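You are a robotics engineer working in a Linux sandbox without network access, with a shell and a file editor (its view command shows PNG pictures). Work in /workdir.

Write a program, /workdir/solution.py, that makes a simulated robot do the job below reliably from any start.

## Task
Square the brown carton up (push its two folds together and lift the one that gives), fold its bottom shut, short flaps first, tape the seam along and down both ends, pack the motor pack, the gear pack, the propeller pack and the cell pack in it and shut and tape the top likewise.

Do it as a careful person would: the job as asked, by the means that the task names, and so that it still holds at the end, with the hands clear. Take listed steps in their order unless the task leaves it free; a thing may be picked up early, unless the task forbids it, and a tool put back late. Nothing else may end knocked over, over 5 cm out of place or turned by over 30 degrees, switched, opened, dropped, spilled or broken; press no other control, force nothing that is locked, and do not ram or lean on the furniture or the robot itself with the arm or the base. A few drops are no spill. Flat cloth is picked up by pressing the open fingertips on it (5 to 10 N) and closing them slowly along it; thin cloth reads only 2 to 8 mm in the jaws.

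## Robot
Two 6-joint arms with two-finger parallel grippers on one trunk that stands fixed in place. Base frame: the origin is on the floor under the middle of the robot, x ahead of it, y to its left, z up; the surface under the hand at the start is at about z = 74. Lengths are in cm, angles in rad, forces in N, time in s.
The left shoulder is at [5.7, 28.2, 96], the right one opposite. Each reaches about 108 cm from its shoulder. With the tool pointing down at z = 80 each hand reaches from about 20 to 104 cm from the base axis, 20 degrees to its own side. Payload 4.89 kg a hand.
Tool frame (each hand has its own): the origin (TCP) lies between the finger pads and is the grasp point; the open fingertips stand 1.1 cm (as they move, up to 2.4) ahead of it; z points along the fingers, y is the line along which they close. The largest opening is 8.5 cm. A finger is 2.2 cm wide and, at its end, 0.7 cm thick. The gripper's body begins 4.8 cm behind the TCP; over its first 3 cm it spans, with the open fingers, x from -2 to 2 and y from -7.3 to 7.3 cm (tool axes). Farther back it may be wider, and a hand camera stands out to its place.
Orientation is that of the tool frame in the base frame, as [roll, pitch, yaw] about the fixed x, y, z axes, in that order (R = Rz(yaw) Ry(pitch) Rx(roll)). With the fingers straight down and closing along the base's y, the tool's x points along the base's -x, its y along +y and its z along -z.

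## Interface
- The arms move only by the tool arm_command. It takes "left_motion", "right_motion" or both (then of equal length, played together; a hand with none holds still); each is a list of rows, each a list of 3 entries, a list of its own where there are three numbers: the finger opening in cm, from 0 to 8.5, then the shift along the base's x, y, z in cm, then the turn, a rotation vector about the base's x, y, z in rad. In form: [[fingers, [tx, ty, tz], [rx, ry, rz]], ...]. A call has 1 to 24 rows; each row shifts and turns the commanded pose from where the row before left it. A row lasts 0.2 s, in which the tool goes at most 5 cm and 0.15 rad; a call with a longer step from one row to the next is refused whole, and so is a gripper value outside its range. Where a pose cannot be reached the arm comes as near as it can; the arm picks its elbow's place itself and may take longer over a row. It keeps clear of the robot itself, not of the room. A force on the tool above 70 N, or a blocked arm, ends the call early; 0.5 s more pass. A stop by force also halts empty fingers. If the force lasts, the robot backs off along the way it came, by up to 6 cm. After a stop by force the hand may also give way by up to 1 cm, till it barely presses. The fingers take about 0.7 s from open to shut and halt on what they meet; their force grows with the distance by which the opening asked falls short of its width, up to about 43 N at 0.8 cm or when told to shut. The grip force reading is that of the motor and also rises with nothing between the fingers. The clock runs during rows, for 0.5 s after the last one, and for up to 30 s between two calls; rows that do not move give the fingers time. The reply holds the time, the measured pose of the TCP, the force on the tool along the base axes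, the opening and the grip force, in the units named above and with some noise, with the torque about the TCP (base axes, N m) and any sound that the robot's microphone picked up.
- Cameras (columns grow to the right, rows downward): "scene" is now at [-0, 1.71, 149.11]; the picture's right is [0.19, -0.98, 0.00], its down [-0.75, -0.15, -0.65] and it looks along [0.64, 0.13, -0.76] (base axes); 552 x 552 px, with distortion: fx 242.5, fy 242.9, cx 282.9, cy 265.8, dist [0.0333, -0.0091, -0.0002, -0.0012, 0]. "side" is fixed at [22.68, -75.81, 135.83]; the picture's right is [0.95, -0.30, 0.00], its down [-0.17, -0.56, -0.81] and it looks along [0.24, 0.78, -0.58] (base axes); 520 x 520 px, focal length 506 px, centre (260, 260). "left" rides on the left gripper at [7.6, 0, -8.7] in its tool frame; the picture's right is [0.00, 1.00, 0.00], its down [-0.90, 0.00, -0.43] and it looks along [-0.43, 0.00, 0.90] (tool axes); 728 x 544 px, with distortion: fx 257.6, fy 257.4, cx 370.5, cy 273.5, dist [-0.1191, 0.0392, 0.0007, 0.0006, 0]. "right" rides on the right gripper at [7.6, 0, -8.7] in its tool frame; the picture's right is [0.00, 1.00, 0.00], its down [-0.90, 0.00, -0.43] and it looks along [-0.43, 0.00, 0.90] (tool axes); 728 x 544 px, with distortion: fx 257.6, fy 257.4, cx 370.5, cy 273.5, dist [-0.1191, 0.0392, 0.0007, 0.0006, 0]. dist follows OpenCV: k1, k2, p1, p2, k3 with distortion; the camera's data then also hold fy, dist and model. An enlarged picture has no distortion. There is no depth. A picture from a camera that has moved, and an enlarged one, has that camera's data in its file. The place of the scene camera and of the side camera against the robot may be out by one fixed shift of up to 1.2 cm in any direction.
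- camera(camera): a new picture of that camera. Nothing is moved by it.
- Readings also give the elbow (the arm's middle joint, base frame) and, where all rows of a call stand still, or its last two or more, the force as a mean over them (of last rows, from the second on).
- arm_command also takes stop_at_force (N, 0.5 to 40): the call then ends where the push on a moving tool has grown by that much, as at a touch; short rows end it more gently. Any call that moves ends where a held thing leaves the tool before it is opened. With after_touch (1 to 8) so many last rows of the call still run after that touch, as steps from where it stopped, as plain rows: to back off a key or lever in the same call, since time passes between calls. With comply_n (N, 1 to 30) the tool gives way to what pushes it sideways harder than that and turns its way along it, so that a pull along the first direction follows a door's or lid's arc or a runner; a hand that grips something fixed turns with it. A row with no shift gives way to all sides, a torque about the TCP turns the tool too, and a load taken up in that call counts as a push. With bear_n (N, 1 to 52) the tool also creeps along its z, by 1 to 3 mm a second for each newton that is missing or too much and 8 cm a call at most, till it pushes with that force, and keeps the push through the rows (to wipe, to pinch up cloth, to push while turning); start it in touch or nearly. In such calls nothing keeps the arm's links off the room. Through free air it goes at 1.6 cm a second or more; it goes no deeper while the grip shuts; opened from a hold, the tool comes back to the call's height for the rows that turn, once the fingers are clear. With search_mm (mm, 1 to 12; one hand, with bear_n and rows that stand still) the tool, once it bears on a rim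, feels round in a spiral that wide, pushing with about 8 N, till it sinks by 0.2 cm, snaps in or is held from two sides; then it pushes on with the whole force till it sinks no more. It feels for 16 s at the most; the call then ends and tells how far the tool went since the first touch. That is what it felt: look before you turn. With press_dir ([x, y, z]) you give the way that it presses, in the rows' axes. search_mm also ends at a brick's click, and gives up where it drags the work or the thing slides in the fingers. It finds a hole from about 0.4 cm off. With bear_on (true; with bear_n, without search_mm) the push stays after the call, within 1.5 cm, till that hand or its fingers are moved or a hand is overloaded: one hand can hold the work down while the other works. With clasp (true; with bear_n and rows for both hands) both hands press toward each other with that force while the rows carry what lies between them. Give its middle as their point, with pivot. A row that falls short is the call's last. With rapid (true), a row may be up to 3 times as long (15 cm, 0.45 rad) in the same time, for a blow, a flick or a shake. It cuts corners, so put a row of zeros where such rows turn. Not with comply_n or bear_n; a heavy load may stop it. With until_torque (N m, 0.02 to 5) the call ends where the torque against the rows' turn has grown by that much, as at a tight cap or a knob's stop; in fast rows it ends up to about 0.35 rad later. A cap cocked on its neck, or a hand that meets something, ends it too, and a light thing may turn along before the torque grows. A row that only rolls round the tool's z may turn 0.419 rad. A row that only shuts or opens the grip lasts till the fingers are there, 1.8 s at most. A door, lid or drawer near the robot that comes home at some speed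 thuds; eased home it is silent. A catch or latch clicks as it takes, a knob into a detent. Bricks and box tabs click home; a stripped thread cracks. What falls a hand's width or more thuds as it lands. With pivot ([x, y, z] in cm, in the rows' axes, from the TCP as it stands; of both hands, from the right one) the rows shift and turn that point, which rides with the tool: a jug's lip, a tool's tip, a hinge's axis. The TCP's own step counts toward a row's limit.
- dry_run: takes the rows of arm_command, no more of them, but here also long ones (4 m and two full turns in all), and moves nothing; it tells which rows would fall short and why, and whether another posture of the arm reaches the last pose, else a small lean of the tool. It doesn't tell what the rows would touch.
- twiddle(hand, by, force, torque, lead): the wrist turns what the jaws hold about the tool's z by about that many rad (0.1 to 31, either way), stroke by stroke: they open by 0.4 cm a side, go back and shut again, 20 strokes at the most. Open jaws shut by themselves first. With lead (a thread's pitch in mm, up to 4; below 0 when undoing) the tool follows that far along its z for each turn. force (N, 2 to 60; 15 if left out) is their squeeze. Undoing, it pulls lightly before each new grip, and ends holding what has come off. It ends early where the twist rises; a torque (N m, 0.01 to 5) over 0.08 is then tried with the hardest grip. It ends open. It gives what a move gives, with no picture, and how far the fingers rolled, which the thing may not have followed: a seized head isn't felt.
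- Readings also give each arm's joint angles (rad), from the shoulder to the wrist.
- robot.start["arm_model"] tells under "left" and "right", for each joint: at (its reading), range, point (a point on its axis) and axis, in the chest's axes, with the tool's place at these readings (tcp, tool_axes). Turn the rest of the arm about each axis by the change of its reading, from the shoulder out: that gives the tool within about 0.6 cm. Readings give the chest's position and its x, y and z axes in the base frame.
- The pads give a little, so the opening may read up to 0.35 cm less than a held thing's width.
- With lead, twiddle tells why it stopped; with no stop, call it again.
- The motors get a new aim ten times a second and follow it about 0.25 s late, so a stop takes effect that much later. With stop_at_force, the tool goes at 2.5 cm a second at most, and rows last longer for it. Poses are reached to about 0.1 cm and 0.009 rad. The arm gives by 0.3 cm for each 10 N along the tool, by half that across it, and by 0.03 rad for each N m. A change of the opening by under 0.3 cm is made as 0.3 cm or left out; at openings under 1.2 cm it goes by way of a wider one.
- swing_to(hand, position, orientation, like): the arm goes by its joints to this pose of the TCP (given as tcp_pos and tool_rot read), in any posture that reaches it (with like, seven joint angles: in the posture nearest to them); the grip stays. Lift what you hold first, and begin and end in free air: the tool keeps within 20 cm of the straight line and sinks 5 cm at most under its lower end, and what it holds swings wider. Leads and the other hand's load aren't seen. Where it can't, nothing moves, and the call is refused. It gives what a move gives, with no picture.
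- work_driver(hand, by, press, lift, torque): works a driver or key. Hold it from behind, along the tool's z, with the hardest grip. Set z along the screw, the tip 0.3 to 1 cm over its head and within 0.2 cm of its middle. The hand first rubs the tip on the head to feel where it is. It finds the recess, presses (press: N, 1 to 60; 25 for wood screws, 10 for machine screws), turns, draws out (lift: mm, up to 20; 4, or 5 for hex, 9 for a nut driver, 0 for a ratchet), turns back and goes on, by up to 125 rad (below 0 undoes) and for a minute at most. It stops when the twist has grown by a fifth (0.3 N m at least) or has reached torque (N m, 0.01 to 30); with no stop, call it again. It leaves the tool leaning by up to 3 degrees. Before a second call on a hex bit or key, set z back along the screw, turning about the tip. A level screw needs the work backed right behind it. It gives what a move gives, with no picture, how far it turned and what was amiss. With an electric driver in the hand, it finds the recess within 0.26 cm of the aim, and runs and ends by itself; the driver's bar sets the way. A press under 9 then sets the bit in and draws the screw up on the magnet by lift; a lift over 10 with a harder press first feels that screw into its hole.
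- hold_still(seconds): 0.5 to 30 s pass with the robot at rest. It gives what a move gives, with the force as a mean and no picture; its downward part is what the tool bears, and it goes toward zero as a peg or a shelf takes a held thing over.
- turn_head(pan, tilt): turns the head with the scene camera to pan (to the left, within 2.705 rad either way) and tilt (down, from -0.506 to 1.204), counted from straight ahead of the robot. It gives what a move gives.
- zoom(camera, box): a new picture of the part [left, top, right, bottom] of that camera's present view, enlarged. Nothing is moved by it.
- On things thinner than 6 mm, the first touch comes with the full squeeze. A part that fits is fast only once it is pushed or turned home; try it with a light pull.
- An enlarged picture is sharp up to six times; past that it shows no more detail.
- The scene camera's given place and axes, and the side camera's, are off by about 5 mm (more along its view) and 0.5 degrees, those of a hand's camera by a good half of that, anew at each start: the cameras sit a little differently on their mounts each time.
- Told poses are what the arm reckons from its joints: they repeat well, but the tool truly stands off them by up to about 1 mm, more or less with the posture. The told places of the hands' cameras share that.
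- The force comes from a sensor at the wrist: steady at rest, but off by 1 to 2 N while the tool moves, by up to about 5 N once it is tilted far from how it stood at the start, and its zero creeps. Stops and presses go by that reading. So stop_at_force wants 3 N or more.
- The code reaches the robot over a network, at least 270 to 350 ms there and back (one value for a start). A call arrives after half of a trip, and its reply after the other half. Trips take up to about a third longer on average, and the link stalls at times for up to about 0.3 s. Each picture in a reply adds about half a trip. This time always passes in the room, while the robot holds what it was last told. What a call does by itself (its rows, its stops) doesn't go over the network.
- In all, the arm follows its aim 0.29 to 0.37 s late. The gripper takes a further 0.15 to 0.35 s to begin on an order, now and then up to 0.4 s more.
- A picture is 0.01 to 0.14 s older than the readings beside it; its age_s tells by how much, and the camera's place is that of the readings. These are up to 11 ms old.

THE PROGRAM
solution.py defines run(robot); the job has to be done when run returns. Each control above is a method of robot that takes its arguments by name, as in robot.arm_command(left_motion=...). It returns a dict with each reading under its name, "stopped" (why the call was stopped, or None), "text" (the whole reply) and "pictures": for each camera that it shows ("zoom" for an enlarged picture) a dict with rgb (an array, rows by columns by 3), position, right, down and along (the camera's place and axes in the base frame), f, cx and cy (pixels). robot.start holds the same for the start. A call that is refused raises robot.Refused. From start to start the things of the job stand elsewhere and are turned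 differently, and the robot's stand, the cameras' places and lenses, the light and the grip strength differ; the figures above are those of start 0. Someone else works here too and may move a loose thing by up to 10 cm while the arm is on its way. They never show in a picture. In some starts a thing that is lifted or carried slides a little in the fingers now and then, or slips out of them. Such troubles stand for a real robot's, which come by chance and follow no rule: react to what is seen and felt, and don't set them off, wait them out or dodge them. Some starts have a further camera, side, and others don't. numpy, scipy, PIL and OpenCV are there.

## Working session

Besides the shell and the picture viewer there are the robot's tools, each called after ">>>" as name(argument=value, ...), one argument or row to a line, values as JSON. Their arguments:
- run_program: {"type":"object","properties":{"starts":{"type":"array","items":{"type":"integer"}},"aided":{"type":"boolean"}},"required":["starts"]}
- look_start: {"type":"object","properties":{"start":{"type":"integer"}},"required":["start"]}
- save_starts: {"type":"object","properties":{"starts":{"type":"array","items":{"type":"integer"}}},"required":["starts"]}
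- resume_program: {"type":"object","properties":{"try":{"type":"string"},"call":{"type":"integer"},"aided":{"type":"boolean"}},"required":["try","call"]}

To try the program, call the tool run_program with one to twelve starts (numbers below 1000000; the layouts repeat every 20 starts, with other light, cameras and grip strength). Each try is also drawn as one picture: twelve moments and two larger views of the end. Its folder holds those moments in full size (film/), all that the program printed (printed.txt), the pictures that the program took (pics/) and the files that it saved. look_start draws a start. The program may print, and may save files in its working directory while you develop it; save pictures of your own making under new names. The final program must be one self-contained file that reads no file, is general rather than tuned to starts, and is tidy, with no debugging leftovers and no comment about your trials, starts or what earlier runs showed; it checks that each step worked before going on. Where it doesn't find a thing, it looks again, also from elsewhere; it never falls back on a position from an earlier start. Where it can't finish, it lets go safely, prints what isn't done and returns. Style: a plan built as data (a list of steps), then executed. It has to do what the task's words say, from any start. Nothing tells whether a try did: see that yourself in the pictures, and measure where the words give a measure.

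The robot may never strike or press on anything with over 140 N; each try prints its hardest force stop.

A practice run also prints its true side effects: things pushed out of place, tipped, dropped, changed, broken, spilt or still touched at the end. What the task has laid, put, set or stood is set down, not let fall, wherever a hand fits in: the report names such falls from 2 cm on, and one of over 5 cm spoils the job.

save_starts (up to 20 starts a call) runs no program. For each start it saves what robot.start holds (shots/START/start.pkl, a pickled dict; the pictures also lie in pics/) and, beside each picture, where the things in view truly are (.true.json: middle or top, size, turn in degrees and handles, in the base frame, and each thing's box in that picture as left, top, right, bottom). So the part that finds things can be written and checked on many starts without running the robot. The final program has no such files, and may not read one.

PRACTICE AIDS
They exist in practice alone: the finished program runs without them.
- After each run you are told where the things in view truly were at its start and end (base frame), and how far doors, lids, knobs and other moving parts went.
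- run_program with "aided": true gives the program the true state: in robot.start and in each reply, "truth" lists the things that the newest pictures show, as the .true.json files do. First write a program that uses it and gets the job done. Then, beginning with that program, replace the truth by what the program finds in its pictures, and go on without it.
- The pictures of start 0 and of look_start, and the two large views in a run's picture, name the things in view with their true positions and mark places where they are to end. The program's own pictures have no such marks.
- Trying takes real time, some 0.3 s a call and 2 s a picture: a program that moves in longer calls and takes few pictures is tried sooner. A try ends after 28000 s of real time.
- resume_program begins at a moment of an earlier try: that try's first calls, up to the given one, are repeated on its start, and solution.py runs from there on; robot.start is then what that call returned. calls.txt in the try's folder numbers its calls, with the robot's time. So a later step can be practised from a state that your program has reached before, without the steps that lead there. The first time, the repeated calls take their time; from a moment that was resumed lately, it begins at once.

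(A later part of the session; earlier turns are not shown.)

```bash
cd /workdir; cat src/c_ways.py; cat src/e_plan.py
```

```text
# ------------------------------------------------------------------ the hands' ways
#
# The carton's frame lies on the table under its middle, with x along its long walls, toward
# the left hand. The left hand works on the +x and +y sides, the right hand on the other two.

END = {"left": 1, "right": -1}
HALF_LENGTH, HALF_WIDTH, BOARD, FLAP = 10.5, 7.5, 0.35, 7.5
SHORT_HINGE, LONG_HINGE = 4.2, 4.55
LYING, BOTTOM_UP, UPRIGHT = 7.85, 12.15, 4.73    # the height of the walls' middle
OPEN = 8.5


def between(start, end, share):
    """A level pose on the way from one to another."""
    a, b = spot_of(start), spot_of(end)
    b[2] = a[2] + (b[2] - a[2] + 180) % 360 - 180
    return place(*(a + (b - a) * share))


def sliding_legs(start, end, attitudes):
    """Both hands press on the flat carton and draw it over the table. Each has a bearing and a lean."""
    def both(*stations):
        return {hand: [touching(shift(*carried(pose, vec(8 * END[hand], 0, z))), (0, 0, 0), leaning(bearing, lean), 0, 1.1)
                       for pose, z in stations] for hand, bearing, lean in zip(HANDS, attitudes[::2], attitudes[1::2])}

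    return {"above": both((start, 9)), "near": both((start, 2.5)), "down": both((start, 2 * BOARD)),
            "slide": both(*((between(start, end, share), 2 * BOARD - 0.2) for share in np.linspace(0, 1, 7))),
            "leave": both((end, 9))}


def squaring_legs(flat, lean):
    """The left hand backs the fold that stays; a finger of the right one lifts the fold that gives."""
    def left(x, z, tilt=0):
        return touching(flat, (x, 0, z), leaning(0, tilt), 6, -1.1)

    def right(x, z, yaw=0):
        attitude = spin("z", -yaw) @ spin("x", lean + (15 - lean) * yaw / 180) @ leaning(180, 0)
        return touching(flat, (x, -0.4, z), attitude, 7.5, -1.1, -3.75)

    def staying_fold(angle):
        return 18.1 - 15 * min(1, 1 - cos(angle))

    def giving_fold(angle, stays_at):
        below = 0.1 + 0.9 * np.clip(angle / 45 - 1, 0, 1)
        x = stays_at - 21.2 - 0.5 * sin(angle) - 15 * cos(angle) + min(0, below * cos(angle) / sin(angle))
        return x, 15 * sin(angle) - below

    lift = {"left": [], "right": []}
    for angle, squeeze, tilt, yaw in ((6, 1.2, 0, 0), (10, 1.0, 0, 0), (15, 0.75, 0, 0), (20, 0.45, 0, 0),
                                      (30, 0.2, 0, 0), (45, 0, 0, 0), (55, 0, 5, 0), (60, 0, 10, 30),
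                                      (65, 0, 15, 60), (70, 0, 20, 90), (80, 0, 28, 90), (90, 0, 35, 90),
                                      (98, 0, 43, 90), (110, 0, 45, 90)):
        height = 0.25 + 2.2 * sin(tilt)
        slope = height * cos(angle) / sin(angle) if tilt else 0
        x, z = giving_fold(angle, staying_fold(angle))
        lift["left"].append(left(staying_fold(angle) - squeeze - slope, height, tilt))
        lift["right"].append(right(x + squeeze, z, yaw))
    low = 0.25 + 0.65 * sin(lean)
    return {"above": {"left": [left(19.3, 9)], "right": [right(-19.3, 9)]},
            "down": {"left": [left(19.3, 0.25)], "right": [right(-19.3, low)]},
            "squeeze": {"left": [left(16.8, 0.25)], "right": [right(-16.8, low)]},
            "lift": {hand: keys[:5] for hand, keys in lift.items()},
            "raise": {hand: keys[5:] for hand, keys in lift.items()},
            "make room": {"left": [left(6.1, 2.5, 45), left(13, 9, 40), left(23, 18, 15)]},
            "overbend": {"right": [right(*giving_fold(*at), 90) for at in ((118, 4.5), (126, 6), (134, 8), (136, 10.8))]},
            "ease": {"right": [right(*giving_fold(angle, 10.5), 90) for angle in np.linspace(132, 96, 10)]
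                     + [right(-11, 16, 90), right(-15, 22, 90)]}}


def clasp_key(hand, body, gap, lean, swing):
    """Two fingertips at an end wall of the carton, whose body frame lies in the walls' middle."""
    attitude = spin("x", swing) @ leaning(90 - 90 * END[hand], lean)
    return touching(body, (END[hand] * (HALF_LENGTH + gap), 0, 0), attitude, 6, -1.1)


def carry_bodies(start, end):
    """The body frames through which the carton is lifted, rolled about its length and set down."""
    roll = 90 * (end.turns - start.turns)

    def body(share):
        frame = spin("x", roll * share)
        lowest = carried(frame, start.outline())[:, 2].min()
        return between(start.pose, end.pose, share) @ shift(z=2.5 - lowest) @ frame

    return ([start.pose @ shift(z=start.height)] + [body(share) for share in np.linspace(0, 1, 10 if roll else 4)]
            + [end.pose @ shift(z=end.height + 0.1) @ spin("x", roll)])


def carry_legs(bodies, grips):
    """The grips are each hand's lean off its end wall, and its swing about the carton's length halfway."""
    roll = math.degrees(math.atan2(bodies[-1][2, 1], bodies[-1][2, 2]))

    def both(*stations):
        return {hand: [clasp_key(hand, body, gap, lean, swing - roll / 2) for body, gap in stations]
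                for hand, lean, swing in zip(HANDS, grips[::2], grips[1::2])}

    def off(leg):
        return {hand: [backed(keys[0], 7)] for hand, keys in leg.items()}

    return {"above": off(both((bodies[0], 4))), "beside": both((bodies[0], 4)), "near": both((bodies[0], 0.8)),
            "clasp": both((bodies[0], 0)), "carry": both(*((body, 0) for body in bodies[1:])),
            "let go": both((bodies[-1], 1.5)), "leave": off(both((bodies[-1], 4)))}


def short_flap_legs(carton, height):
    """Both hands fold the short flaps, pushing along one line so that the carton does not turn.

    The open left hand then rights itself, which puts a finger on each flap.
    """
    hinges = carton @ shift(z=height + SHORT_HINGE)

    def point(hand, angle, off, y=-2.0, radius=5.8):
        return END[hand] * (HALF_LENGTH - radius * sin(angle) + off * cos(angle)), y, radius * cos(angle) + off * sin(angle)

    def left(angle, y=-2.0, tilt=35, lean=0, press=0.0):
        off = 0.2 + 0.35 * abs(cos(angle + tilt)) + 1.1 * sin(lean) - press
        return touching(hinges, point("left", angle, off, y), spin("y", tilt) @ leaning(90, lean), OPEN, y=OPEN / 2 + 0.35)

    def right(angle, press=0.0):
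        off = 0.2 + 1.1 * abs(cos(angle + 35)) - press
        return touching(hinges, point("right", angle, off), leaning(195, 35), 0)

    angles = (0, 14, 28, 42, 56, 70, 84)
    return {"above": {"left": [raised(left(-18), 7)], "right": [raised(right(-18), 7)]},
            "down": {"left": [left(-18)], "right": [right(-18)]},
            "fold": {"left": [left(angle) for angle in angles] + [left(88)],
                     "right": [right(angle) for angle in angles] + [right(90, 0.4)]},
            "take over": {"left": [left(88, 0.5, 24, 4), left(88, 2.2, 10, 12), left(90, 2.2, 0, 12, 0.35)]},
            "leave": {"right": [backed(right(90), 4), raised(backed(right(90), 14), 4)]}}


def long_flap_legs(carton, height, right_lean=42, left_lean=42, yaw=-30):
    """A flap is led round by its edge, pressed toward its hinge, so that the carton does not slide.

    The left hand keeps the short flaps down till the first long one covers them, and ends with
    a finger on each long flap.
    """
    hinges = carton @ shift(z=height + LONG_HINGE)

    def key(hand, angle, radius, lean, x=0.0, off=0.2):
        along, opening, bearing, finger = (-9, 7, 90 + yaw, -3.8) if hand == "left" else (6, 4, -90, 0)
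        y = HALF_WIDTH - radius * sin(angle) + off * cos(angle)
        point = along, END[hand] * y, radius * cos(angle) + off * sin(angle)
        return touching(hinges, point, leaning(bearing, lean), opening, x, finger)

    def near(hand):
        return [key(hand, 0, 12, 25, off=3.5), key(hand, 0, 8.7, 25, off=1.1)]

    def by_edge(hand, lean):
        return [key(hand, angle, 7.71 - press, 25 + (lean - 25) * share) for angle, press, share in (
            (0, 0.35, 0), (6, 0.35, 0), (12, 0.35, 0), (20, 0.3, 0.1), (30, 0.25, 0.3), (40, 0.2, 0.6), (50, 0.1, 0.9))]

    def by_face(hand, lean, radius):
        keys = [key(hand, angle, at, lean, 1.1) for angle, at in ((58, 6.2), (72, 3.1 + radius / 2), (85, radius))]
        return keys + [key(hand, 90, radius, lean, 1.1, -0.2)]

    short_hold = touching(hinges, (0, 3, 11), leaning(90, 12), OPEN, 1.1)
    pressed = by_face("right", right_lean, 4.5)[-1]
    return {"first above": {"right": near("right")[:1]},
            "first": {"right": near("right")[1:] + by_edge("right", right_lean)},
            "make room": {"left": [short_hold, near("left")[0]]},
            "first down": {"right": by_face("right", right_lean, 4.5)},
            "second": {"left": near("left")[1:] + by_edge("left", left_lean) + by_face("left", left_lean, 5.6)},
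            "leave": {"right": [raised(pressed, 2), raised(backed(pressed, 8), 5)]}}


GUN_AXIS, ROLLER, ROLLER_RADIUS = 2.9, (23.55, -3.35), 1.2
GUN_BALLS = np.array([[-4.3, 0, GUN_AXIS, 1.9], [-1, 0, GUN_AXIS, 1.9], [19.5, -1, GUN_AXIS, 2.9], [23, -2.5, GUN_AXIS, 2.7]]
                     + [[*middle, 2.9] for middle in ring((13.05, 2.65, GUN_AXIS), 2.9, 6)])
TAPE_LEG = 5.8
WALL = HALF_LENGTH + BOARD / 2 + ROLLER_RADIUS


def gun_grasp(lean):
    """The hand's pose in the gun's frame: on the handle, close to the roll, leaning away from it."""
    return shift(5.3 - 2.4 * sin(lean), 0, GUN_AXIS + 0.5) @ leaning(180, lean)


def gun_load(grasp):
    return np.column_stack([carried(np.linalg.inv(grasp), GUN_BALLS[:, :3]), GUN_BALLS[:, 3]])


def standing_keys(gun, grasp, draw, turn):
    """The gun is stood up, so that it hangs from the fingers. Its nose stays just off the table meanwhile."""
    return [(gun @ shift(4.5 - draw * share, 0, 0.8 + 20.3 * sin(72 * share)) @ spin("z", turn * share)
             @ spin("y", 72 * share) @ shift(-4.5) @ grasp, 0.0) for share in np.linspace(0, 1, 9)]


def taping_key(top, grasp, x, z, pitch):
    """The roller's axis at (x, z) of the carton's top frame, the handle so steeply ahead of it."""
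    gun = top @ shift(x, 0, z) @ spin("y", pitch) @ spin("x", 90) @ shift(-ROLLER[0], -ROLLER[1], -GUN_AXIS)
    return gun @ grasp, 0.0


def seam_hold_key(top):
    """The left hand with a finger on each long flap, at the seam's far end."""
    return touching(top, (-9, 1.9, 0), leaning(60, 42), 7, 1.1, -3.8)


def lane_hold_key(top):
    """The left hand on the flap beside the tape's lane."""
    return touching(top, (-3, 6.2, 0), leaning(90, 40), 6, 1.1)


def taping_outline(top, grasp):
    """The taping in a few keys, for planning."""
    rolling = [(14, 4, 87), (13, -TAPE_LEG, 95), (WALL, 0.5, 95), (6, 1.2, 86)]
    ending = [(-3, 1.2, 70), (-10.9, 1.2, 45), (-WALL, -0.3, 35), (-WALL, -TAPE_LEG, 35),
              (-WALL - 2, -TAPE_LEG, 53), (-WALL - 3, 4, 55)]
    return [{"left": [hold(top)], "right": [taping_key(top, grasp, *at) for at in stations]}
            for hold, stations in ((seam_hold_key, rolling), (lane_hold_key, rolling[-1:] + ending))]


def top_of(carton, height):
    return carton @ shift(z=height + LONG_HINGE + BOARD / 2)


def pack_grasp(height, width, depth):
    """The hand's pose in a pack's frame, with the fingertips so deep below its top."""
    return shift(z=height - depth + finger_reach(width)) @ leaning(0, 0)


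def gun_bodies(gun):
    roll = [(normal, normal * 5.3) for normal in ring((0, 0, 0), 1, 8)] + [(Z, Z * 5.8)]
    return [solid(gun @ shift(13.05, 2.65), roll), block(gun @ shift(1), 14, 3, 4.5), block(gun @ shift(21, -1.5), 8, 7, 5.6)]


def leaflet_body(leaflet):
    return solid(leaflet, [((-26.5, 0, 13.4), (0, 0, 0)), ((26.5, 0, 6), (20, 0, 0)), (Y, Y * 21), (-Y, -Y * 21),
                           (Z, Z * 26.5), (-X, (0, 0, 0))])


# ------------------------------------------------------------------ the plan

class Step:
    """After a failure these hands withdraw, and the plan goes on so many steps further back."""

    def __init__(self, what, action, *arguments, hands=HANDS, back=0):
        self.what, self.action, self.arguments, self.hands, self.back = what, action, arguments, hands, back


def closing(end, folds):
    return [Step(f"fold the {end}'s short flaps", Job.fold_short_flaps, folds),
            Step(f"fold the {end}'s long flaps", Job.fold_long_flaps, back=1),
            Step(f"see where the {end}'s seam lies", Job.see_seam, hands=["right"]),
            Step(f"take the tape gun for the {end}", Job.take_gun, hands=["right"], back=1),
            Step(f"tape the {end}", Job.tape, hands=["right"], back=2),
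            Step(f"put the tape gun back after the {end}", Job.put_gun_back, hands=["right"]),
            Step(f"check the {end}'s tape", Job.check_tape, back=4)]


PLAN = [
    Step("find the things", Job.survey),
    Step("choose where to work", Job.choose_places),
    Step("make room round the flat carton", Job.make_room),
    Step("square the carton up", Job.square_up, back=1),
    Step("turn it bottom up", Job.carry, "turning", 1),
    Step("set it down to work on", Job.carry, "bottom", 0),
    *closing("bottom", 0),
    Step("take the carton to where it can be turned", Job.carry, "turning", 0),
    Step("lay it on its side", Job.carry, "turning", 1),
    Step("stand it upright", Job.carry, "turning", 1),
    Step("set it down to pack", Job.carry, "top", 0),
    Step("find the packs", Job.find_packs),
    Step("pack the motor pack", Job.pack, "motor pack", 1, None, hands=["left"]),
    Step("pack the gear pack", Job.pack, "gear pack", -1, None, hands=["left"]),
    Step("pack the propeller pack", Job.pack, "propeller pack", 1, "motor pack", hands=["left"]),
    Step("pack the cell pack", Job.pack, "cell pack", -1, "gear pack", hands=["left"]),
    *closing("top", 2),
    Step("take the hands clear", Job.go_home),
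]
TRIES = 4


def run(robot):
    job, number, failures = Job(robot), 0, [0] * len(PLAN)
    while number < len(PLAN):
        step = PLAN[number]
        try:
            step.action(job, *step.arguments)
            number += 1
        except (Failure, robot.Refused) as failure:
            print(f"Could not {step.what}: {failure}.")
            failures[number] += 1
            with suppress(Failure, robot.Refused):
                job.withdraw(step.hands)
            if failures[number] == TRIES:
                with suppress(Failure, robot.Refused):
                    job.let_go()
                print("Not done: " + "; ".join(left.what for left in PLAN[number:]) + ".")
                return
            number -= step.back
    print("Done.")
```

```bash
cd /workdir; sed -n 1,330p src/d_job.py
```

```text
# ------------------------------------------------------------------ the carton's states

SPRUNG_BACK = [(0, 0, 0), (28, 0, 0), (55, 0, 0), (84, 0, 0), (55, 27, 0), (84, 27, 0), (55, 27, 27), (84, 27, 27)]


class Carton:
    """Where the carton is, how often it has been rolled by a quarter, and how many pairs of flaps are folded."""

    def __init__(self, pose, turns=None, folds=0):
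        self.pose, self.turns, self.folds = pose, turns, folds
        self.stages = min(folds, 2), max(folds - 2, 0)
        bottom, top = (UPRIGHT if stage == 2 else BOTTOM_UP for stage in self.stages)
        self.front, self.back, self.height, self.over = {
            None: (12.1, 12.1, 0, 1.3), 0: (bottom, top, LYING, LYING), 1: (LYING, LYING, top, bottom),
            2: (top, bottom, LYING, LYING), 3: (LYING, LYING, bottom, top)}[turns]
        self.length = 36.2 if turns is None else 21.7

    def at(self, pose, quarters=0):
        return Carton(pose, self.turns + quarters if quarters else self.turns, self.folds)

    def folded(self, folds):
        return Carton(self.pose, self.turns, folds)

    def body(self):
        frame = self.pose @ shift(y=(self.front - self.back) / 2)
        return block(frame, self.length, self.front + self.back, self.height + self.over)

    def outline(self):
        """Points on its outline, in the frame that lies in the middle of its walls."""
        return np.array([(x * self.length / 2, y, z) for x in (-1, 0, 1) for y in (self.front, 0, -self.back)
                         for z in (self.over, -self.height)])

    def looks(self):
        """The ways in which it may look. Its corners never stay quite square, least of all just after squaring."""
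        if self.turns is None:
            return [flat_carton_look()]
        looks = []
        for angle in (72, 79, 86) if self.turns == 0 else (87.5 if self.folds else 89.5,):
            skew = np.eye(4)
            skew[0, 2], skew[2, 2] = -cos(angle), sin(angle)
            frame = shift(z=self.height * sin(angle)) @ spin("x", 90 * self.turns) @ skew
            looks += [carton_look(self.stages, bends).placed(frame) for bends in SPRUNG_BACK[:None if AJAR in self.stages else 1]]
        return looks

    def find(self, views, reach, swing, step, share):
        """Flaps that are ajar are only guessed at, so less is asked of the fit then."""
        pose, fit = max((look.find(views, self.pose, reach, swing, step, share=share) for look in self.looks()),
                        key=lambda found: found[1])
        return pose, fit + 0.08 * (AJAR in self.stages)


# ------------------------------------------------------------------ the tape gun at work

class Roller:
    """Leads the gun by what its roller feels. A station is (x, z, pitch) in the frame of the carton's top.

    The tape sticks where the roller bears on it with some 4 N, and is heard to rip off the roll then.
    """

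    def __init__(self, arms, top, grasp):
        self.arms, self.top, self.grasp, self.at, self.free = arms, top, grasp, None, np.zeros(3)

    def move(self, *stations, step=0.8):
        self.arms.follow({"right": [taping_key(self.top, self.grasp, *at) for at in stations]}, step, 0.07)
        self.at = vec(*stations[-1])

    def push(self, normal):
        """The force with which a face bears on the roller; its normal is given as (x, z)."""
        return ((self.arms.force("right") - self.free) @ self.top[:3, :3])[::2] @ normal

    def corrected(self, station, normal, force, stiffness):
        """The station, set deeper or less deep by what the push now lacks."""
        return vec(*station) - np.append(normal, 0) * np.clip((force - self.push(normal)) / stiffness, -0.35, 0.35)

    def settle(self, normal, force, stiffness):
        """Goes deeper till the push is there, or till a fair push grows no more because the carton gives way."""
        last = -math.inf
        for _ in range(12):
            push = self.push(normal)
            if push > force - 1 or 3.5 < push < last + 0.2:
                return
            self.move(self.corrected(self.at, normal, force, stiffness))
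            last = push
        raise Failure("the roller found nothing firm to bear on")

    def tape_wall(self, end, start, stop, pitch):
        """Begins in the air, off the end wall."""
        normal, self.free = vec(end, 0), self.arms.force("right")
        for force in (6, 7.5, 9):
            self.arms.sounds.clear()
            self.move((end * (WALL + 0.3), start, pitch))
            self.settle(normal, force, 9)
            for z in np.linspace(start, stop, 4)[1:]:
                self.move(self.corrected((self.at[0], z, pitch), normal, force, 25))
            if "rip" in self.arms.sounds:
                return
            self.move((end * (WALL + 1), stop, pitch), (end * (WALL + 1), start, pitch), step=1.5)
        raise Failure("the tape did not take hold on the carton's end")

    def climb(self):
        """Goes on up the first wall and over its edge; higher if the roller catches there."""
        for z in np.arange(ROLLER_RADIUS + 0.5, 4, 0.5):
            self.move((self.at[0], z, 93), (HALF_LENGTH - 0.5, z, 90))
            if self.push(vec(1, 0)) < 2.5:
                return
        raise Failure("the roller did not get over the carton's edge")

    def tape_top(self, *stations):
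        normal = vec(0, 1)
        self.arms.sounds.clear()
        for x, pitch in stations:
            self.settle(normal, 6.5, 25)
            self.move(self.corrected((x, self.at[1], pitch), normal, 9, 45), step=1.0)
        if "rip" not in self.arms.sounds:
            raise Failure("the tape did not stick to the flaps")

    def cut(self):
        """Steepens the gun till its blade parts the tape, and takes it off the carton."""
        x, z, _ = self.at
        for pitch in (43, 49, 55, 61, 68):
            self.move((x - (pitch - 43) / 25, z, pitch))
            if "snap" in self.arms.sounds:
                self.move((x - 3, z, pitch), (x - 4, 4, 55), step=2.5)
                return
        raise Failure("the tape was not cut")


# ------------------------------------------------------------------ the job

HOME = {"left": (shift(42, 36, 120) @ leaning(180, 15), OPEN), "right": (shift(40, -48, 120) @ leaning(180, 15), OPEN)}
LIKE = 0.28    # the least fit of a look that counts as the thing
CREEP = {BOTTOM_UP: shift(-1) @ spin("z", 5), UPRIGHT: shift()}    # how the carton gives way as its short flaps are folded
USUAL_GRIPS, GRIP_SPREAD = (33, -10, 33, 12), (2.5, 15, 2.5, 15)
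USUAL_GUN, GUN_SPREAD = (26, 0, -15), (9, 6, 30)    # the hand's lean; how the gun is drawn back and turned


def viewing_key(point, distance, bearing, lean):
    """The key from which the hand's camera sees a point from so far, beside the fingers."""
    return shift(*point) @ leaning(bearing, lean) @ shift(distance * sin(8) - 7.6, 0, 8.7 - distance * cos(8)), OPEN


def first_keys(leg):
    return {hand: keys[0] for hand, keys in leg.items()}


def apart(pose, other, radius):
    """How far points at that radius move between two poses."""
    by, turn = difference(pose, other)
    return np.linalg.norm(by) + radius * np.linalg.norm(turn)


class Job:
    def __init__(self, robot):
        self.robot, self.arms = robot, Arms(robot)
        self.things, self.places, self.carton, self.grasp, self.picked_at = {}, {}, None, None, None
        self.mounts, self.unloaded = {hand: (np.zeros(3), 0.0) for hand in HANDS}, None

    # ---- seeing

    def views(self, *cameras):
        arms = self.arms
        balls, views = {}, []
        for hand in HANDS:
            centres, radii = balls_of(hand, joints_for(hand, arms.pose(hand)[None]), vec(arms.width(hand)), arms.loads[hand])
            balls[hand] = np.column_stack([centres[0], radii])
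        for camera in cameras:
            in_the_way = np.vstack([balls[hand][:WRIST_BALLS if hand == camera else None] for hand in HANDS])
            hulls = gripper_hulls(arms.pose(camera), arms.width(camera)) if camera in HANDS else ()
            views.append(View(self.robot.camera(camera=camera)["pictures"][camera], in_the_way, hulls))
            if camera in HANDS:
                views[-1].position -= arms.pose(camera)[:3, :3] @ self.mounts[camera][0]
        return views

    def calibrate(self, hand, picture):
        """The fingertips in a hand's picture show how far its camera is from where it is told to be."""
        pose = self.arms.pose(hand)
        seen, fit = fingertips_look(self.arms.width(hand)).find([View(picture)], pose, 1.0, 0, 0.16, rise=1.2)
        if fit > max(LIKE, self.mounts[hand][1]):
            self.mounts[hand] = carried(np.linalg.inv(pose), seen[:3, 3]), fit

    def fixtures(self, gun=True):
        bodies = [leaflet_body(self.things["leaflet"]), block(self.things["tray"], 19, 25, 3.8)]
        return bodies + (gun_bodies(self.things[GUN]) if gun and not self.arms.holds("right") else [])

    def travel(self, goals, *pace):
        self.arms.travel(goals, self.fixtures() + [self.carton.body()], *pace)

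    def go_and_view(self, hands, point, distance, bearings, lean, leeway=45):
        """Views of a point from these hands, each from about its bearing."""
        def keys(*settings):
            return {hand: viewing_key(point, distance, *settings[2 * i:2 * i + 2]) for i, hand in enumerate(hands)}

        bodies = self.fixtures() + [self.carton.body()]
        settings, _ = search(lambda *settings: room_along([{hand: [key] for hand, key in keys(*settings).items()}],
                                                          self.arms.keys, bodies),
                             [value for bearing in bearings for value in (bearing, lean)], [leeway, 10] * len(hands), 5, 30)
        self.travel(keys(*settings))
        return self.views(*hands)

    def survey(self):
        arms = self.arms
        for hand in HANDS:
            self.calibrate(hand, self.robot.start["pictures"][hand])
        arms.follow({hand: [raised(key, max(0, 114 - key[0][2, 3]))] for hand, key in arms.keys.items()}, 4.9)
        arms.travel(HOME, [block(place(130, 0, 0), 180, 300, 28)])
        wanted = {"flat": (flat_carton_look(), place(60, -20, 90), 42, 100, 1.5),
                  "tray": (tray_look(), place(60, 15, 0), 35, 90, 2),
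                  "leaflet": (leaflet_look(), place(75, -10, 0), 40, 70, 2.5),
                  GUN: (LOOKS[GUN], place(65, -55, 0), 45, 100, 1.5)}
        for pan in (-0.2, -0.6, 0.2):
            self.robot.turn_head(pan=pan, tilt=0.9)
            views = self.views("scene", *HANDS)
            for name, (look, *search_range) in list(wanted.items()):
                pose, fit = look.find(views[:1], *search_range)
                if fit > LIKE:
                    closer, fit = look.find(views[1:], pose, 3, 5, 0.6)
                    self.things[name] = closer if fit > LIKE else pose
                    del wanted[name]
            if not wanted:
                self.carton = Carton(self.things.pop("flat"))
                before = place(*spot_of(self.carton.pose) * (1, 1, 0) - (20, 0, 0))
                self.things["edge"], _ = table_edge_look().find(views, before, 20, 70, 3)
                return
        raise Failure("not found: " + ", ".join(wanted))

    def see_carton(self, free=HANDS, in_doubt=False):
        """Looks from where the hands are. Unless that clearly shows the expected, the free ones also look from higher up."""
        carton, views = self.carton, self.views(*HANDS)
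        pose, fit = carton.find(views, 6, 15, 1.0, 0.15)
        if in_doubt or fit < LIKE or apart(pose, carton.pose, 10) > 1.8:
            middle = carton.pose[:3, 3] + Z * (carton.height + carton.over)
            bearings = [yaw_of(carton.pose) + bearing for bearing in ((0, 180) if free == HANDS else (-105,))]
            views += self.go_and_view(free, middle, 36, bearings, 25)
            pose, fit = carton.find(views, 5, 12, 1.0, 0.3)
            if free == HANDS:
                elsewhere, better = carton.find(views, 15, 45, 1.2, 0.3)
                pose, fit = (elsewhere, better) if better > fit + 0.03 else (pose, fit)
            if fit < 0.6 * LIKE:
                raise Failure("the carton is not to be seen as it should be")
        self.carton = carton.at(pose)
        return apart(pose, carton.pose, 10)

    def see_thing(self, name, hand):
        """Looks from where the hand is, then from above the thing's last place, then all over the table."""
        look, known = LOOKS[name], self.things[name]
        middle = shift(*look.marks[:, :3].mean(0) * (1, 1, 0))

        def from_above(pose):
            views = self.go_and_view([hand], (pose @ middle)[:3, 3], 38, [180], 0)
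            return look.find(views, pose @ middle, 24, 180, 1.5 if name == GUN else 1.0)

        pose, fit = look.find(self.views(hand), known, 3, 10, 0.5, share=0.4)
        if fit < LIKE or apart(pose, known, 5) > 2.8:
            pose, fit = from_above(known)
        if fit < 0.9 * LIKE:
            self.travel({hand: HOME[hand]})
            self.robot.turn_head(pan=math.atan2(known[1, 3], known[0, 3]), tilt=0.9)
            pose, fit = from_above(look.find(self.views("scene"), known, 45, 180, 2)[0])
        if fit < 0.9 * LIKE:
            raise Failure(f"the {name} is not to be seen")
        self.things[name] = pose
        return apart(pose @ middle, known @ middle, 0)

    def approach(self, legs_for, see):
        """Goes to where the legs begin, and again till a look from there shows nothing new."""
        for _ in range(4):
            self.travel(first_keys(next(iter(legs_for().values()))))
            if see() < 2:
                return legs_for()
        raise Failure("what the hands went for is not where they looked for it")

    # ---- choosing places

    def standing_room(self, carton):
        """The carton's room among the other things, and on the table."""
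        points = carried(carton.pose @ shift(z=carton.height), carton.outline())
        return vec(distance_to(self.fixtures(), points).min() - 1,
                   carried(np.linalg.inv(self.things["edge"]), points)[:, 0].min() + 1)

    def standing_up_room(self, gun, grasp, carton, keys, draw, turn):
        way = standing_keys(gun, grasp, draw, turn)
        return room_along([{"right": [raised(way[0], 8), *way[::2]]}], keys, self.fixtures(gun=False) + [carton.body()],
                          {"right": gun_load(grasp)})

    def working_room(self, height, x, y, yaw, gun_lean, *standing):
        pose, grasp = place(x, y, yaw), gun_grasp(gun_lean)
        crept = pose @ CREEP[height]
        bodies, holding = self.fixtures(gun=False), {"right": gun_load(grasp)}
        legs = [*short_flap_legs(pose, height).values(), *long_flap_legs(crept, height).values()]
        return np.concatenate([self.standing_room(Carton(pose, 1)) - 2,
                               self.standing_up_room(self.things[GUN], grasp, Carton(pose, 1, 2), HOME, *standing),
                               room_along(legs, HOME, bodies),
                               room_along(taping_outline(top_of(crept, height), grasp), HOME, bodies, holding)])

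    def carrying_room(self, start, end, grips):
        bodies = carry_bodies(start, end)
        points = np.vstack([carried(body, start.outline()) for body in bodies])
        return np.append(room_along(carry_legs(bodies, grips).values(), HOME, self.fixtures()),
                         distance_to(self.fixtures(), points).min() - 1)

    def turning_room(self, x, y, yaw, *grips):
        stances = [Carton(place(x, y, yaw), turns, 2) for turns in (1, 2, 3)]
        return np.concatenate([self.standing_room(stance) for stance in stances]
                              + [self.carrying_room(stances[i], stances[i + 1], grips[4 * i:4 * i + 4]) for i in (0, 1)])

    def squaring_room(self, pose, lean, *grips):
        squared = Carton(pose, 0)
        return np.concatenate([room_along(squaring_legs(pose, lean).values(), HOME, self.fixtures()),
                               self.carrying_room(squared, squared.at(self.places["turning"], 1), grips)])

    def choose_places(self):
        rooms = []
        for name, height, yaw in (("bottom", BOTTOM_UP, 52), ("top", UPRIGHT, 57)):
            settings, room = search(lambda *settings: self.working_room(height, *settings),
                                    (49, -21, yaw, *USUAL_GUN), (8, 10, 15, *GUN_SPREAD))
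            self.places[name] = place(*settings[:3])
            rooms.append(room)
        settings, room = search(self.turning_room, (*settings[:2], 92, *USUAL_GRIPS * 2), (7, 9, 15, *GRIP_SPREAD * 2), 10)
        self.places["turning"] = place(*settings[:3])
        if min(room, *rooms) < -1.5:
            raise Failure("there is no room to work on the carton")

    # ---- squaring and turning

    def squeeze(self, free):
        """With what force the hands push the carton's ends together, given what they read when free."""
        return min(END[hand] * (self.arms.force(hand) - free[hand]) @ self.carton.pose[:3, 0] for hand in HANDS)
```

```bash
cd /workdir; sed -n 331,621p src/d_job.py
```

```text
    def room_to_square(self, pose):
        (lean, *_), room = search(lambda *settings: self.squaring_room(pose, *settings),
                                  (15, *USUAL_GRIPS), (5, *GRIP_SPREAD), 5, 24)
        return lean, room

    def make_room(self):
        """Slides the flat carton to a better place if the hands could not square it up and lift it where it lies."""
        def room_at(x, y, yaw, *settings):
            flat = self.carton.at(place(x, y, yaw))
            return np.append(self.squaring_room(flat.pose, *settings), self.standing_room(flat))

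        def legs_for():
            attitudes, _ = search(lambda *attitudes: room_along(sliding_legs(self.carton.pose, goal, attitudes).values(),
                                                                HOME, self.fixtures()), (125, 25, 215, 25), (25, 10) * 2, 4, 20)
            return sliding_legs(self.carton.pose, goal, attitudes)

        arms = self.arms
        _, room = self.room_to_square(self.carton.pose)
        if room > 1:
            return
        settings, better = search(room_at, (*spot_of(self.places["turning"]), 15, *USUAL_GRIPS), (4, 5, 10, 5, *GRIP_SPREAD))
        if better < room + 0.5:
            return
        goal = place(*settings[:3])
        legs = self.approach(legs_for, self.see_carton)
        arms.follow(legs["near"])
        unloaded = {hand: arms.force(hand) for hand in HANDS}
        arms.follow(legs["down"], 0.6)
        for hand in HANDS:
            arms.press(hand, 6, unloaded[hand])
        deeper = {hand: arms.keys[hand][0][2, 3] - legs["slide"][hand][0][0][2, 3] for hand in HANDS}
        arms.follow({hand: [raised(key, deeper[hand]) for key in legs["slide"][hand]] for hand in HANDS}, 1.2)
        self.carton = self.carton.at(goal)
        arms.follow(legs["leave"])

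    def square_up(self):
        def legs_for():
            lean, room = self.room_to_square(self.carton.pose)
            if room < -1.5:
                raise Failure("there is no room where it lies")
            return squaring_legs(self.carton.pose, lean)

        arms, legs = self.arms, self.approach(legs_for, self.see_carton)
        arms.follow(legs["above"])
        arms.follow(legs["down"], 2.5)
        free = {hand: arms.force(hand) for hand in HANDS}
        arms.follow(legs["squeeze"], 0.5)
        if self.squeeze(free) < 12:
            raise Failure("the hands found no folds between them")
        arms.follow(legs["lift"], 0.6)
        if self.squeeze(free) > 10:
            arms.follow({hand: legs["lift"][hand][::-1] + legs["down"][hand] for hand in HANDS}, 0.8)
            raise Failure("the fold did not give")
        for name, step in (("raise", 1.3), ("make room", 4), ("overbend", 1.5), ("ease", 1.2)):
            arms.follow(legs[name], step)
        self.carton = Carton(self.carton.pose, 0)

    def carry(self, where, quarters):
        arms, pose = self.arms, self.places[where]

        def legs_for():
            start, end = self.carton, self.carton.at(pose, quarters)
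            grips, _ = search(lambda *grips: self.carrying_room(start, end, grips), USUAL_GRIPS, GRIP_SPREAD, 5, 24)
            return carry_legs(carry_bodies(start, end), grips)

        legs = self.approach(legs_for, self.see_carton)
        arms.follow(legs["beside"])
        free = {hand: arms.force(hand) for hand in HANDS}
        arms.follow(legs["near"], 1.0)
        arms.follow(legs["clasp"], 0.25)
        if self.squeeze(free) < 3:
            raise Failure("the hands found no carton between them")
        arms.follow(legs["carry"], 1.8, 0.1)
        self.carton = self.carton.at(pose, quarters)
        arms.follow(legs["let go"], 0.5)
        arms.follow(legs["leave"], 3)

    # ---- folding

    def fold_short_flaps(self, folds):
        """So many pairs of flaps stay folded from before."""
        arms = self.arms
        if self.carton.folds > folds:
            self.carton = self.carton.folded(folds + AJAR)
        legs = self.approach(lambda: short_flap_legs(self.carton.pose, self.carton.height), self.see_carton)
        arms.follow(legs["above"])
        unloaded = arms.force("left")
        self.carton = self.carton.folded(folds + 1)
        for name, step in (("down", 2.5), ("fold", 0.9), ("take over", 1.0)):
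            arms.follow(legs[name], step)
        arms.press("left", 7, unloaded)
        arms.follow(legs["leave"])
        self.carton = self.carton.at(self.carton.pose @ CREEP[self.carton.height])

    def fold_long_flaps(self):
        arms = self.arms
        legs = self.approach(lambda: long_flap_legs(self.carton.pose, self.carton.height), lambda: self.see_carton(["right"]))
        for name, step in (("first above", 3), ("first", 0.7), ("make room", 3), ("first down", 0.8)):
            arms.follow(legs[name], step)
        self.unloaded = arms.force("left")
        arms.follow(legs["second"], 0.8)
        arms.follow(legs["leave"])
        arms.press("left", 12, self.unloaded)
        self.carton = self.carton.folded(self.carton.folds + 1)

    # ---- taping

    def see_grasp(self):
        """Looks at how the gun sits in the fingers now."""
        grasp, fit = grasp_seen(self.views("right")[0], self.arms.pose("right"), self.grasp)
        if fit < 0.35:
            raise Failure("the gun does not sit in the fingers as it should")
        self.grasp, self.arms.loads["right"] = grasp, gun_load(grasp)

    def see_seam(self):
        if self.arms.holds("right"):
            self.lay_gun_down()
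        self.see_carton(["right"], np.linalg.norm(difference(self.carton.pose, self.arms.pose("right"))[0][:2]) > 15)

    def take_gun(self):
        arms, top = self.arms, top_of(self.carton.pose, self.carton.height)

        def room_of(lean, *standing):
            grasp = gun_grasp(lean)
            return np.append(self.standing_up_room(self.things[GUN], grasp, self.carton, arms.keys, *standing),
                             room_along(taping_outline(top, grasp), arms.keys, self.fixtures(gun=False),
                                        {"right": gun_load(grasp)}))

        def legs_for():
            (lean, *standing), _ = search(room_of, USUAL_GUN, GUN_SPREAD, 5, 24)
            self.grasp = gun_grasp(lean)
            key = self.things[GUN] @ self.grasp, 6.0
            return {"above": {"right": [raised((key[0], OPEN), 9)]}, "near": {"right": [raised(key, 7)]},
                    "down": {"right": [key]}, "up": {"right": standing_keys(self.things[GUN], self.grasp, *standing)}}

        legs = self.approach(legs_for, lambda: self.see_thing(GUN, "right"))
        arms.follow(legs["near"])
        if arms.follow(legs["down"], 0.5, stop_at_force=10):
            raise Failure("the fingers met something on their way to the gun's handle")
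        arms.grip("right", 0)
        if not 1.6 < arms.width("right") < 2.8:
            raise Failure("the fingers did not close on the gun's handle")
        self.see_grasp()
        self.places.setdefault(GUN, arms.pose("right") @ np.linalg.inv(self.grasp))
        self.places[GUN] = place(*spot_of(self.places[GUN]))
        arms.follow(legs["up"], 2, 0.1)
        arms.follow({"right": [raised(arms.keys["right"], 3)]})

    def lay_gun_down(self):
        arms, home = self.arms, self.places[GUN]
        standing, _ = search(lambda *standing: self.standing_up_room(home, self.grasp, self.carton, arms.keys, *standing),
                             USUAL_GUN[1:], GUN_SPREAD[1:], 4, 20)
        self.travel({"right": raised(standing_keys(home, self.grasp, *standing)[-1], 3)}, 3, 0.1)
        try:
            self.see_grasp()
            doubt = 0
        except Failure:
            doubt = 9    # the gun is levelled this much higher, and the table then rights it in the fingers
        way = standing_keys(home, self.grasp, *standing)
        arms.follow({"right": [raised(key, doubt) for key in way[::-1]] + way[:1]}, 2, 0.1)
        arms.follow({"right": [(shift(z=-0.2) @ home @ self.grasp, 0.0)]}, 0.3, stop_at_force=8)
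        arms.release("right", 6)
        self.things[GUN] = home
        arms.follow({"right": [raised((arms.keys["right"][0], OPEN), 9)]})

    def put_gun_back(self):
        """Fetches it first if it lies out of its place."""
        for _ in range(3):
            if self.arms.holds("right"):
                self.lay_gun_down()
            self.see_thing(GUN, "right")
            by, turn = difference(self.places[GUN] @ shift(9), self.things[GUN] @ shift(9))
            if np.linalg.norm(by) < 2.5 and np.linalg.norm(turn) < 0.2:
                return
            self.take_gun()
        raise Failure("the tape gun does not stay in its place")

    def hold_flaps(self, hold):
        arms = self.arms
        if self.unloaded is None:
            self.travel({"left": raised(hold, 4)})
        arms.follow({"left": [raised(arms.keys["left"], 2.5), raised(hold, 2.5), raised(hold, 0.5)]}, 2.5)
        self.unloaded = arms.force("left")
        arms.follow({"left": [raised(hold, -0.2)]}, 0.4)
        arms.press("left", 8, self.unloaded)

    def tape(self):
        arms, top = self.arms, top_of(self.carton.pose, self.carton.height)
        if self.unloaded is None:
            self.hold_flaps(seam_hold_key(top))
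        self.travel({"right": taping_key(top, self.grasp, 14, 4, 87)}, 3, 0.1)
        self.see_grasp()
        roller = Roller(arms, top, self.grasp)
        roller.move((14, 3, 90), (WALL + 1.2, -TAPE_LEG, 95), step=2.5)
        arms.press("left", 12, self.unloaded)
        roller.tape_wall(1, -TAPE_LEG, -0.6, 95)
        roller.climb()
        arms.press("left", 8, self.unloaded)
        roller.tape_top((9.2, 89), (7.6, 87), (6, 86))
        self.hold_flaps(lane_hold_key(top))
        roller.tape_top((4, 79), (2, 73), (-1, 70), (-4, 67), (-7, 57), (-9.8, 47))
        height = roller.at[1]
        arms.press("left", 13, self.unloaded)
        roller.move((-11.3, height + 0.2, 45), (-12.4, height - 0.1, 40), (-WALL - 1.4, 0.2, 36), (-WALL - 1.4, -1.2, 35))
        roller.tape_wall(-1, -1.2, -TAPE_LEG, 35)
        roller.cut()
        arms.follow({"left": [raised(arms.keys["left"], 2), raised(backed(arms.keys["left"], 8), 6)]})
        self.unloaded = None

    def check_tape(self):
        """Each hand looks at its half of the seam and at its end wall. The tape is redder than the card, or it gleams."""
        top = top_of(self.carton.pose, self.carton.height)
        for hand in HANDS:
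            end = END[hand]
            view, = self.go_and_view([hand], carried(top, vec(16 * end, 0, -1)), 24, [yaw_of(top) + 90 - 90 * end], 12, 12)
            top = top_of(self.carton.find([view], 3, 8, 0.8, 0.15)[0], self.carton.height)
            for part, points in (("seam", [(end * x, 0, 0) for x in (1, 3.5, 6, 8.5)]),
                                 ("end", [(end * 10.7, 0, -z) for z in (2.2, 3.1, 4)])):
                left, *lane, right = (view.shades(carried(top, np.array(points) + Y * y)) for y in (-5, -1.2, 0, 1.2, 5))
                redder, brighter = (np.array(lane) - (left + right) / 2).transpose(1, 0, 2)
                if np.any((redder + np.maximum(0, brighter) > 0.08).sum(0) < 2):
                    raise Failure(f"the tape is missing on the {hand} {part}")

    # ---- packing

    def find_packs(self):
        self.see_carton()
        tray = self.things["tray"]
        views = self.go_and_view(["left"], tray[:3, 3], 36, [180], 0)
        for name in PACKS:
            self.things[name], _ = LOOKS[name].find(views, tray, 20, 90, 1)

    def pack(self, name, end, under):
        arms, (_, length, width, height) = self.arms, PACKS[name]
        grasp = pack_grasp(height, width, height - 1)
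        floor = 2 * BOARD + (PACKS[under][3] if under else 0)

        def legs_for():
            keys = [(self.things[name] @ shift(z=0.4) @ spin("z", turn) @ grasp, width + 2) for turn in (0, 180)]
            key = max(keys, key=lambda key: merit(room_along([{"left": [key, raised(key, 10)]}], arms.keys, self.fixtures()[:1]))
                      - np.linalg.norm(difference(key[0], laid[0])[1]) / 3)
            return {"above": {"left": [raised(key, 10)]}, "near": {"left": [raised(key, 4)]}, "down": {"left": [key]}}

        if arms.holds("left"):
            self.set_pack_down()
        laid = self.carton.pose @ shift(4.6 * end, 0, floor) @ spin("z", 90 + 90 * end) @ grasp, width - 0.4
        legs = self.approach(legs_for, lambda: self.see_thing(name, "left"))
        arms.follow(legs["near"])
        if arms.follow(legs["down"], 0.5, stop_at_force=6) and apart(arms.pose("left"), legs["down"]["left"][0][0], 0) > 0.6:
            raise Failure(f"the fingers met something on their way to the {name}")
        arms.grip("left", width - 0.4)
        if arms.width("left") < width - 0.25:
            raise Failure(f"the fingers did not close on the {name}")
        self.picked_at = arms.keys["left"]
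        arms.loads["left"] = np.array([[x, 0, grasp[2, 3] - height / 2, 2.4] for x in (-2, 2)])
        arms.follow({"left": [raised(arms.keys["left"], 6)]}, 3)
        self.travel({"left": raised(laid, 20 - floor)})
        arms.follow({"left": [raised(laid, 3.5)]}, 3)
        arms.follow({"left": [raised(laid, -0.3)]}, 0.4, stop_at_force=4)
        arms.release("left", width + 0.9)
        arms.follow({"left": [raised(arms.keys["left"], 19 - floor)]}, 4)

    # ---- after a failure, and at the end

    def withdraw(self, hands):
        """Opens the hands that hold nothing, and takes them up and away from the work."""
        arms = self.arms
        arms.resume_from_reading(HANDS)
        for hand in hands:
            if hand == "left":
                self.unloaded = None
            if not arms.holds(hand):
                arms.grip(hand, min(OPEN, arms.width(hand) + 1.5))
        arms.follow({hand: [raised(backed(arms.keys[hand], 1.5), 1.5), raised(backed(arms.keys[hand], 4), 9)] for hand in hands}, 2)

    def set_pack_down(self):
        """Takes the pack in the left hand back to where it was picked up."""
        arms = self.arms
        self.travel({"left": raised(self.picked_at, 6)})
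        arms.follow({"left": [raised(self.picked_at, -0.3)]}, 0.4, stop_at_force=4)
        arms.release("left", min(OPEN, arms.width("left") + 2))
        arms.follow({"left": [raised(arms.keys["left"], 8)]})

    def let_go(self):
        for hand, put_down in (("right", self.lay_gun_down), ("left", self.set_pack_down)):
            if self.arms.holds(hand):
                put_down()
        self.withdraw(HANDS)

    def go_home(self):
        self.travel(HOME)
```

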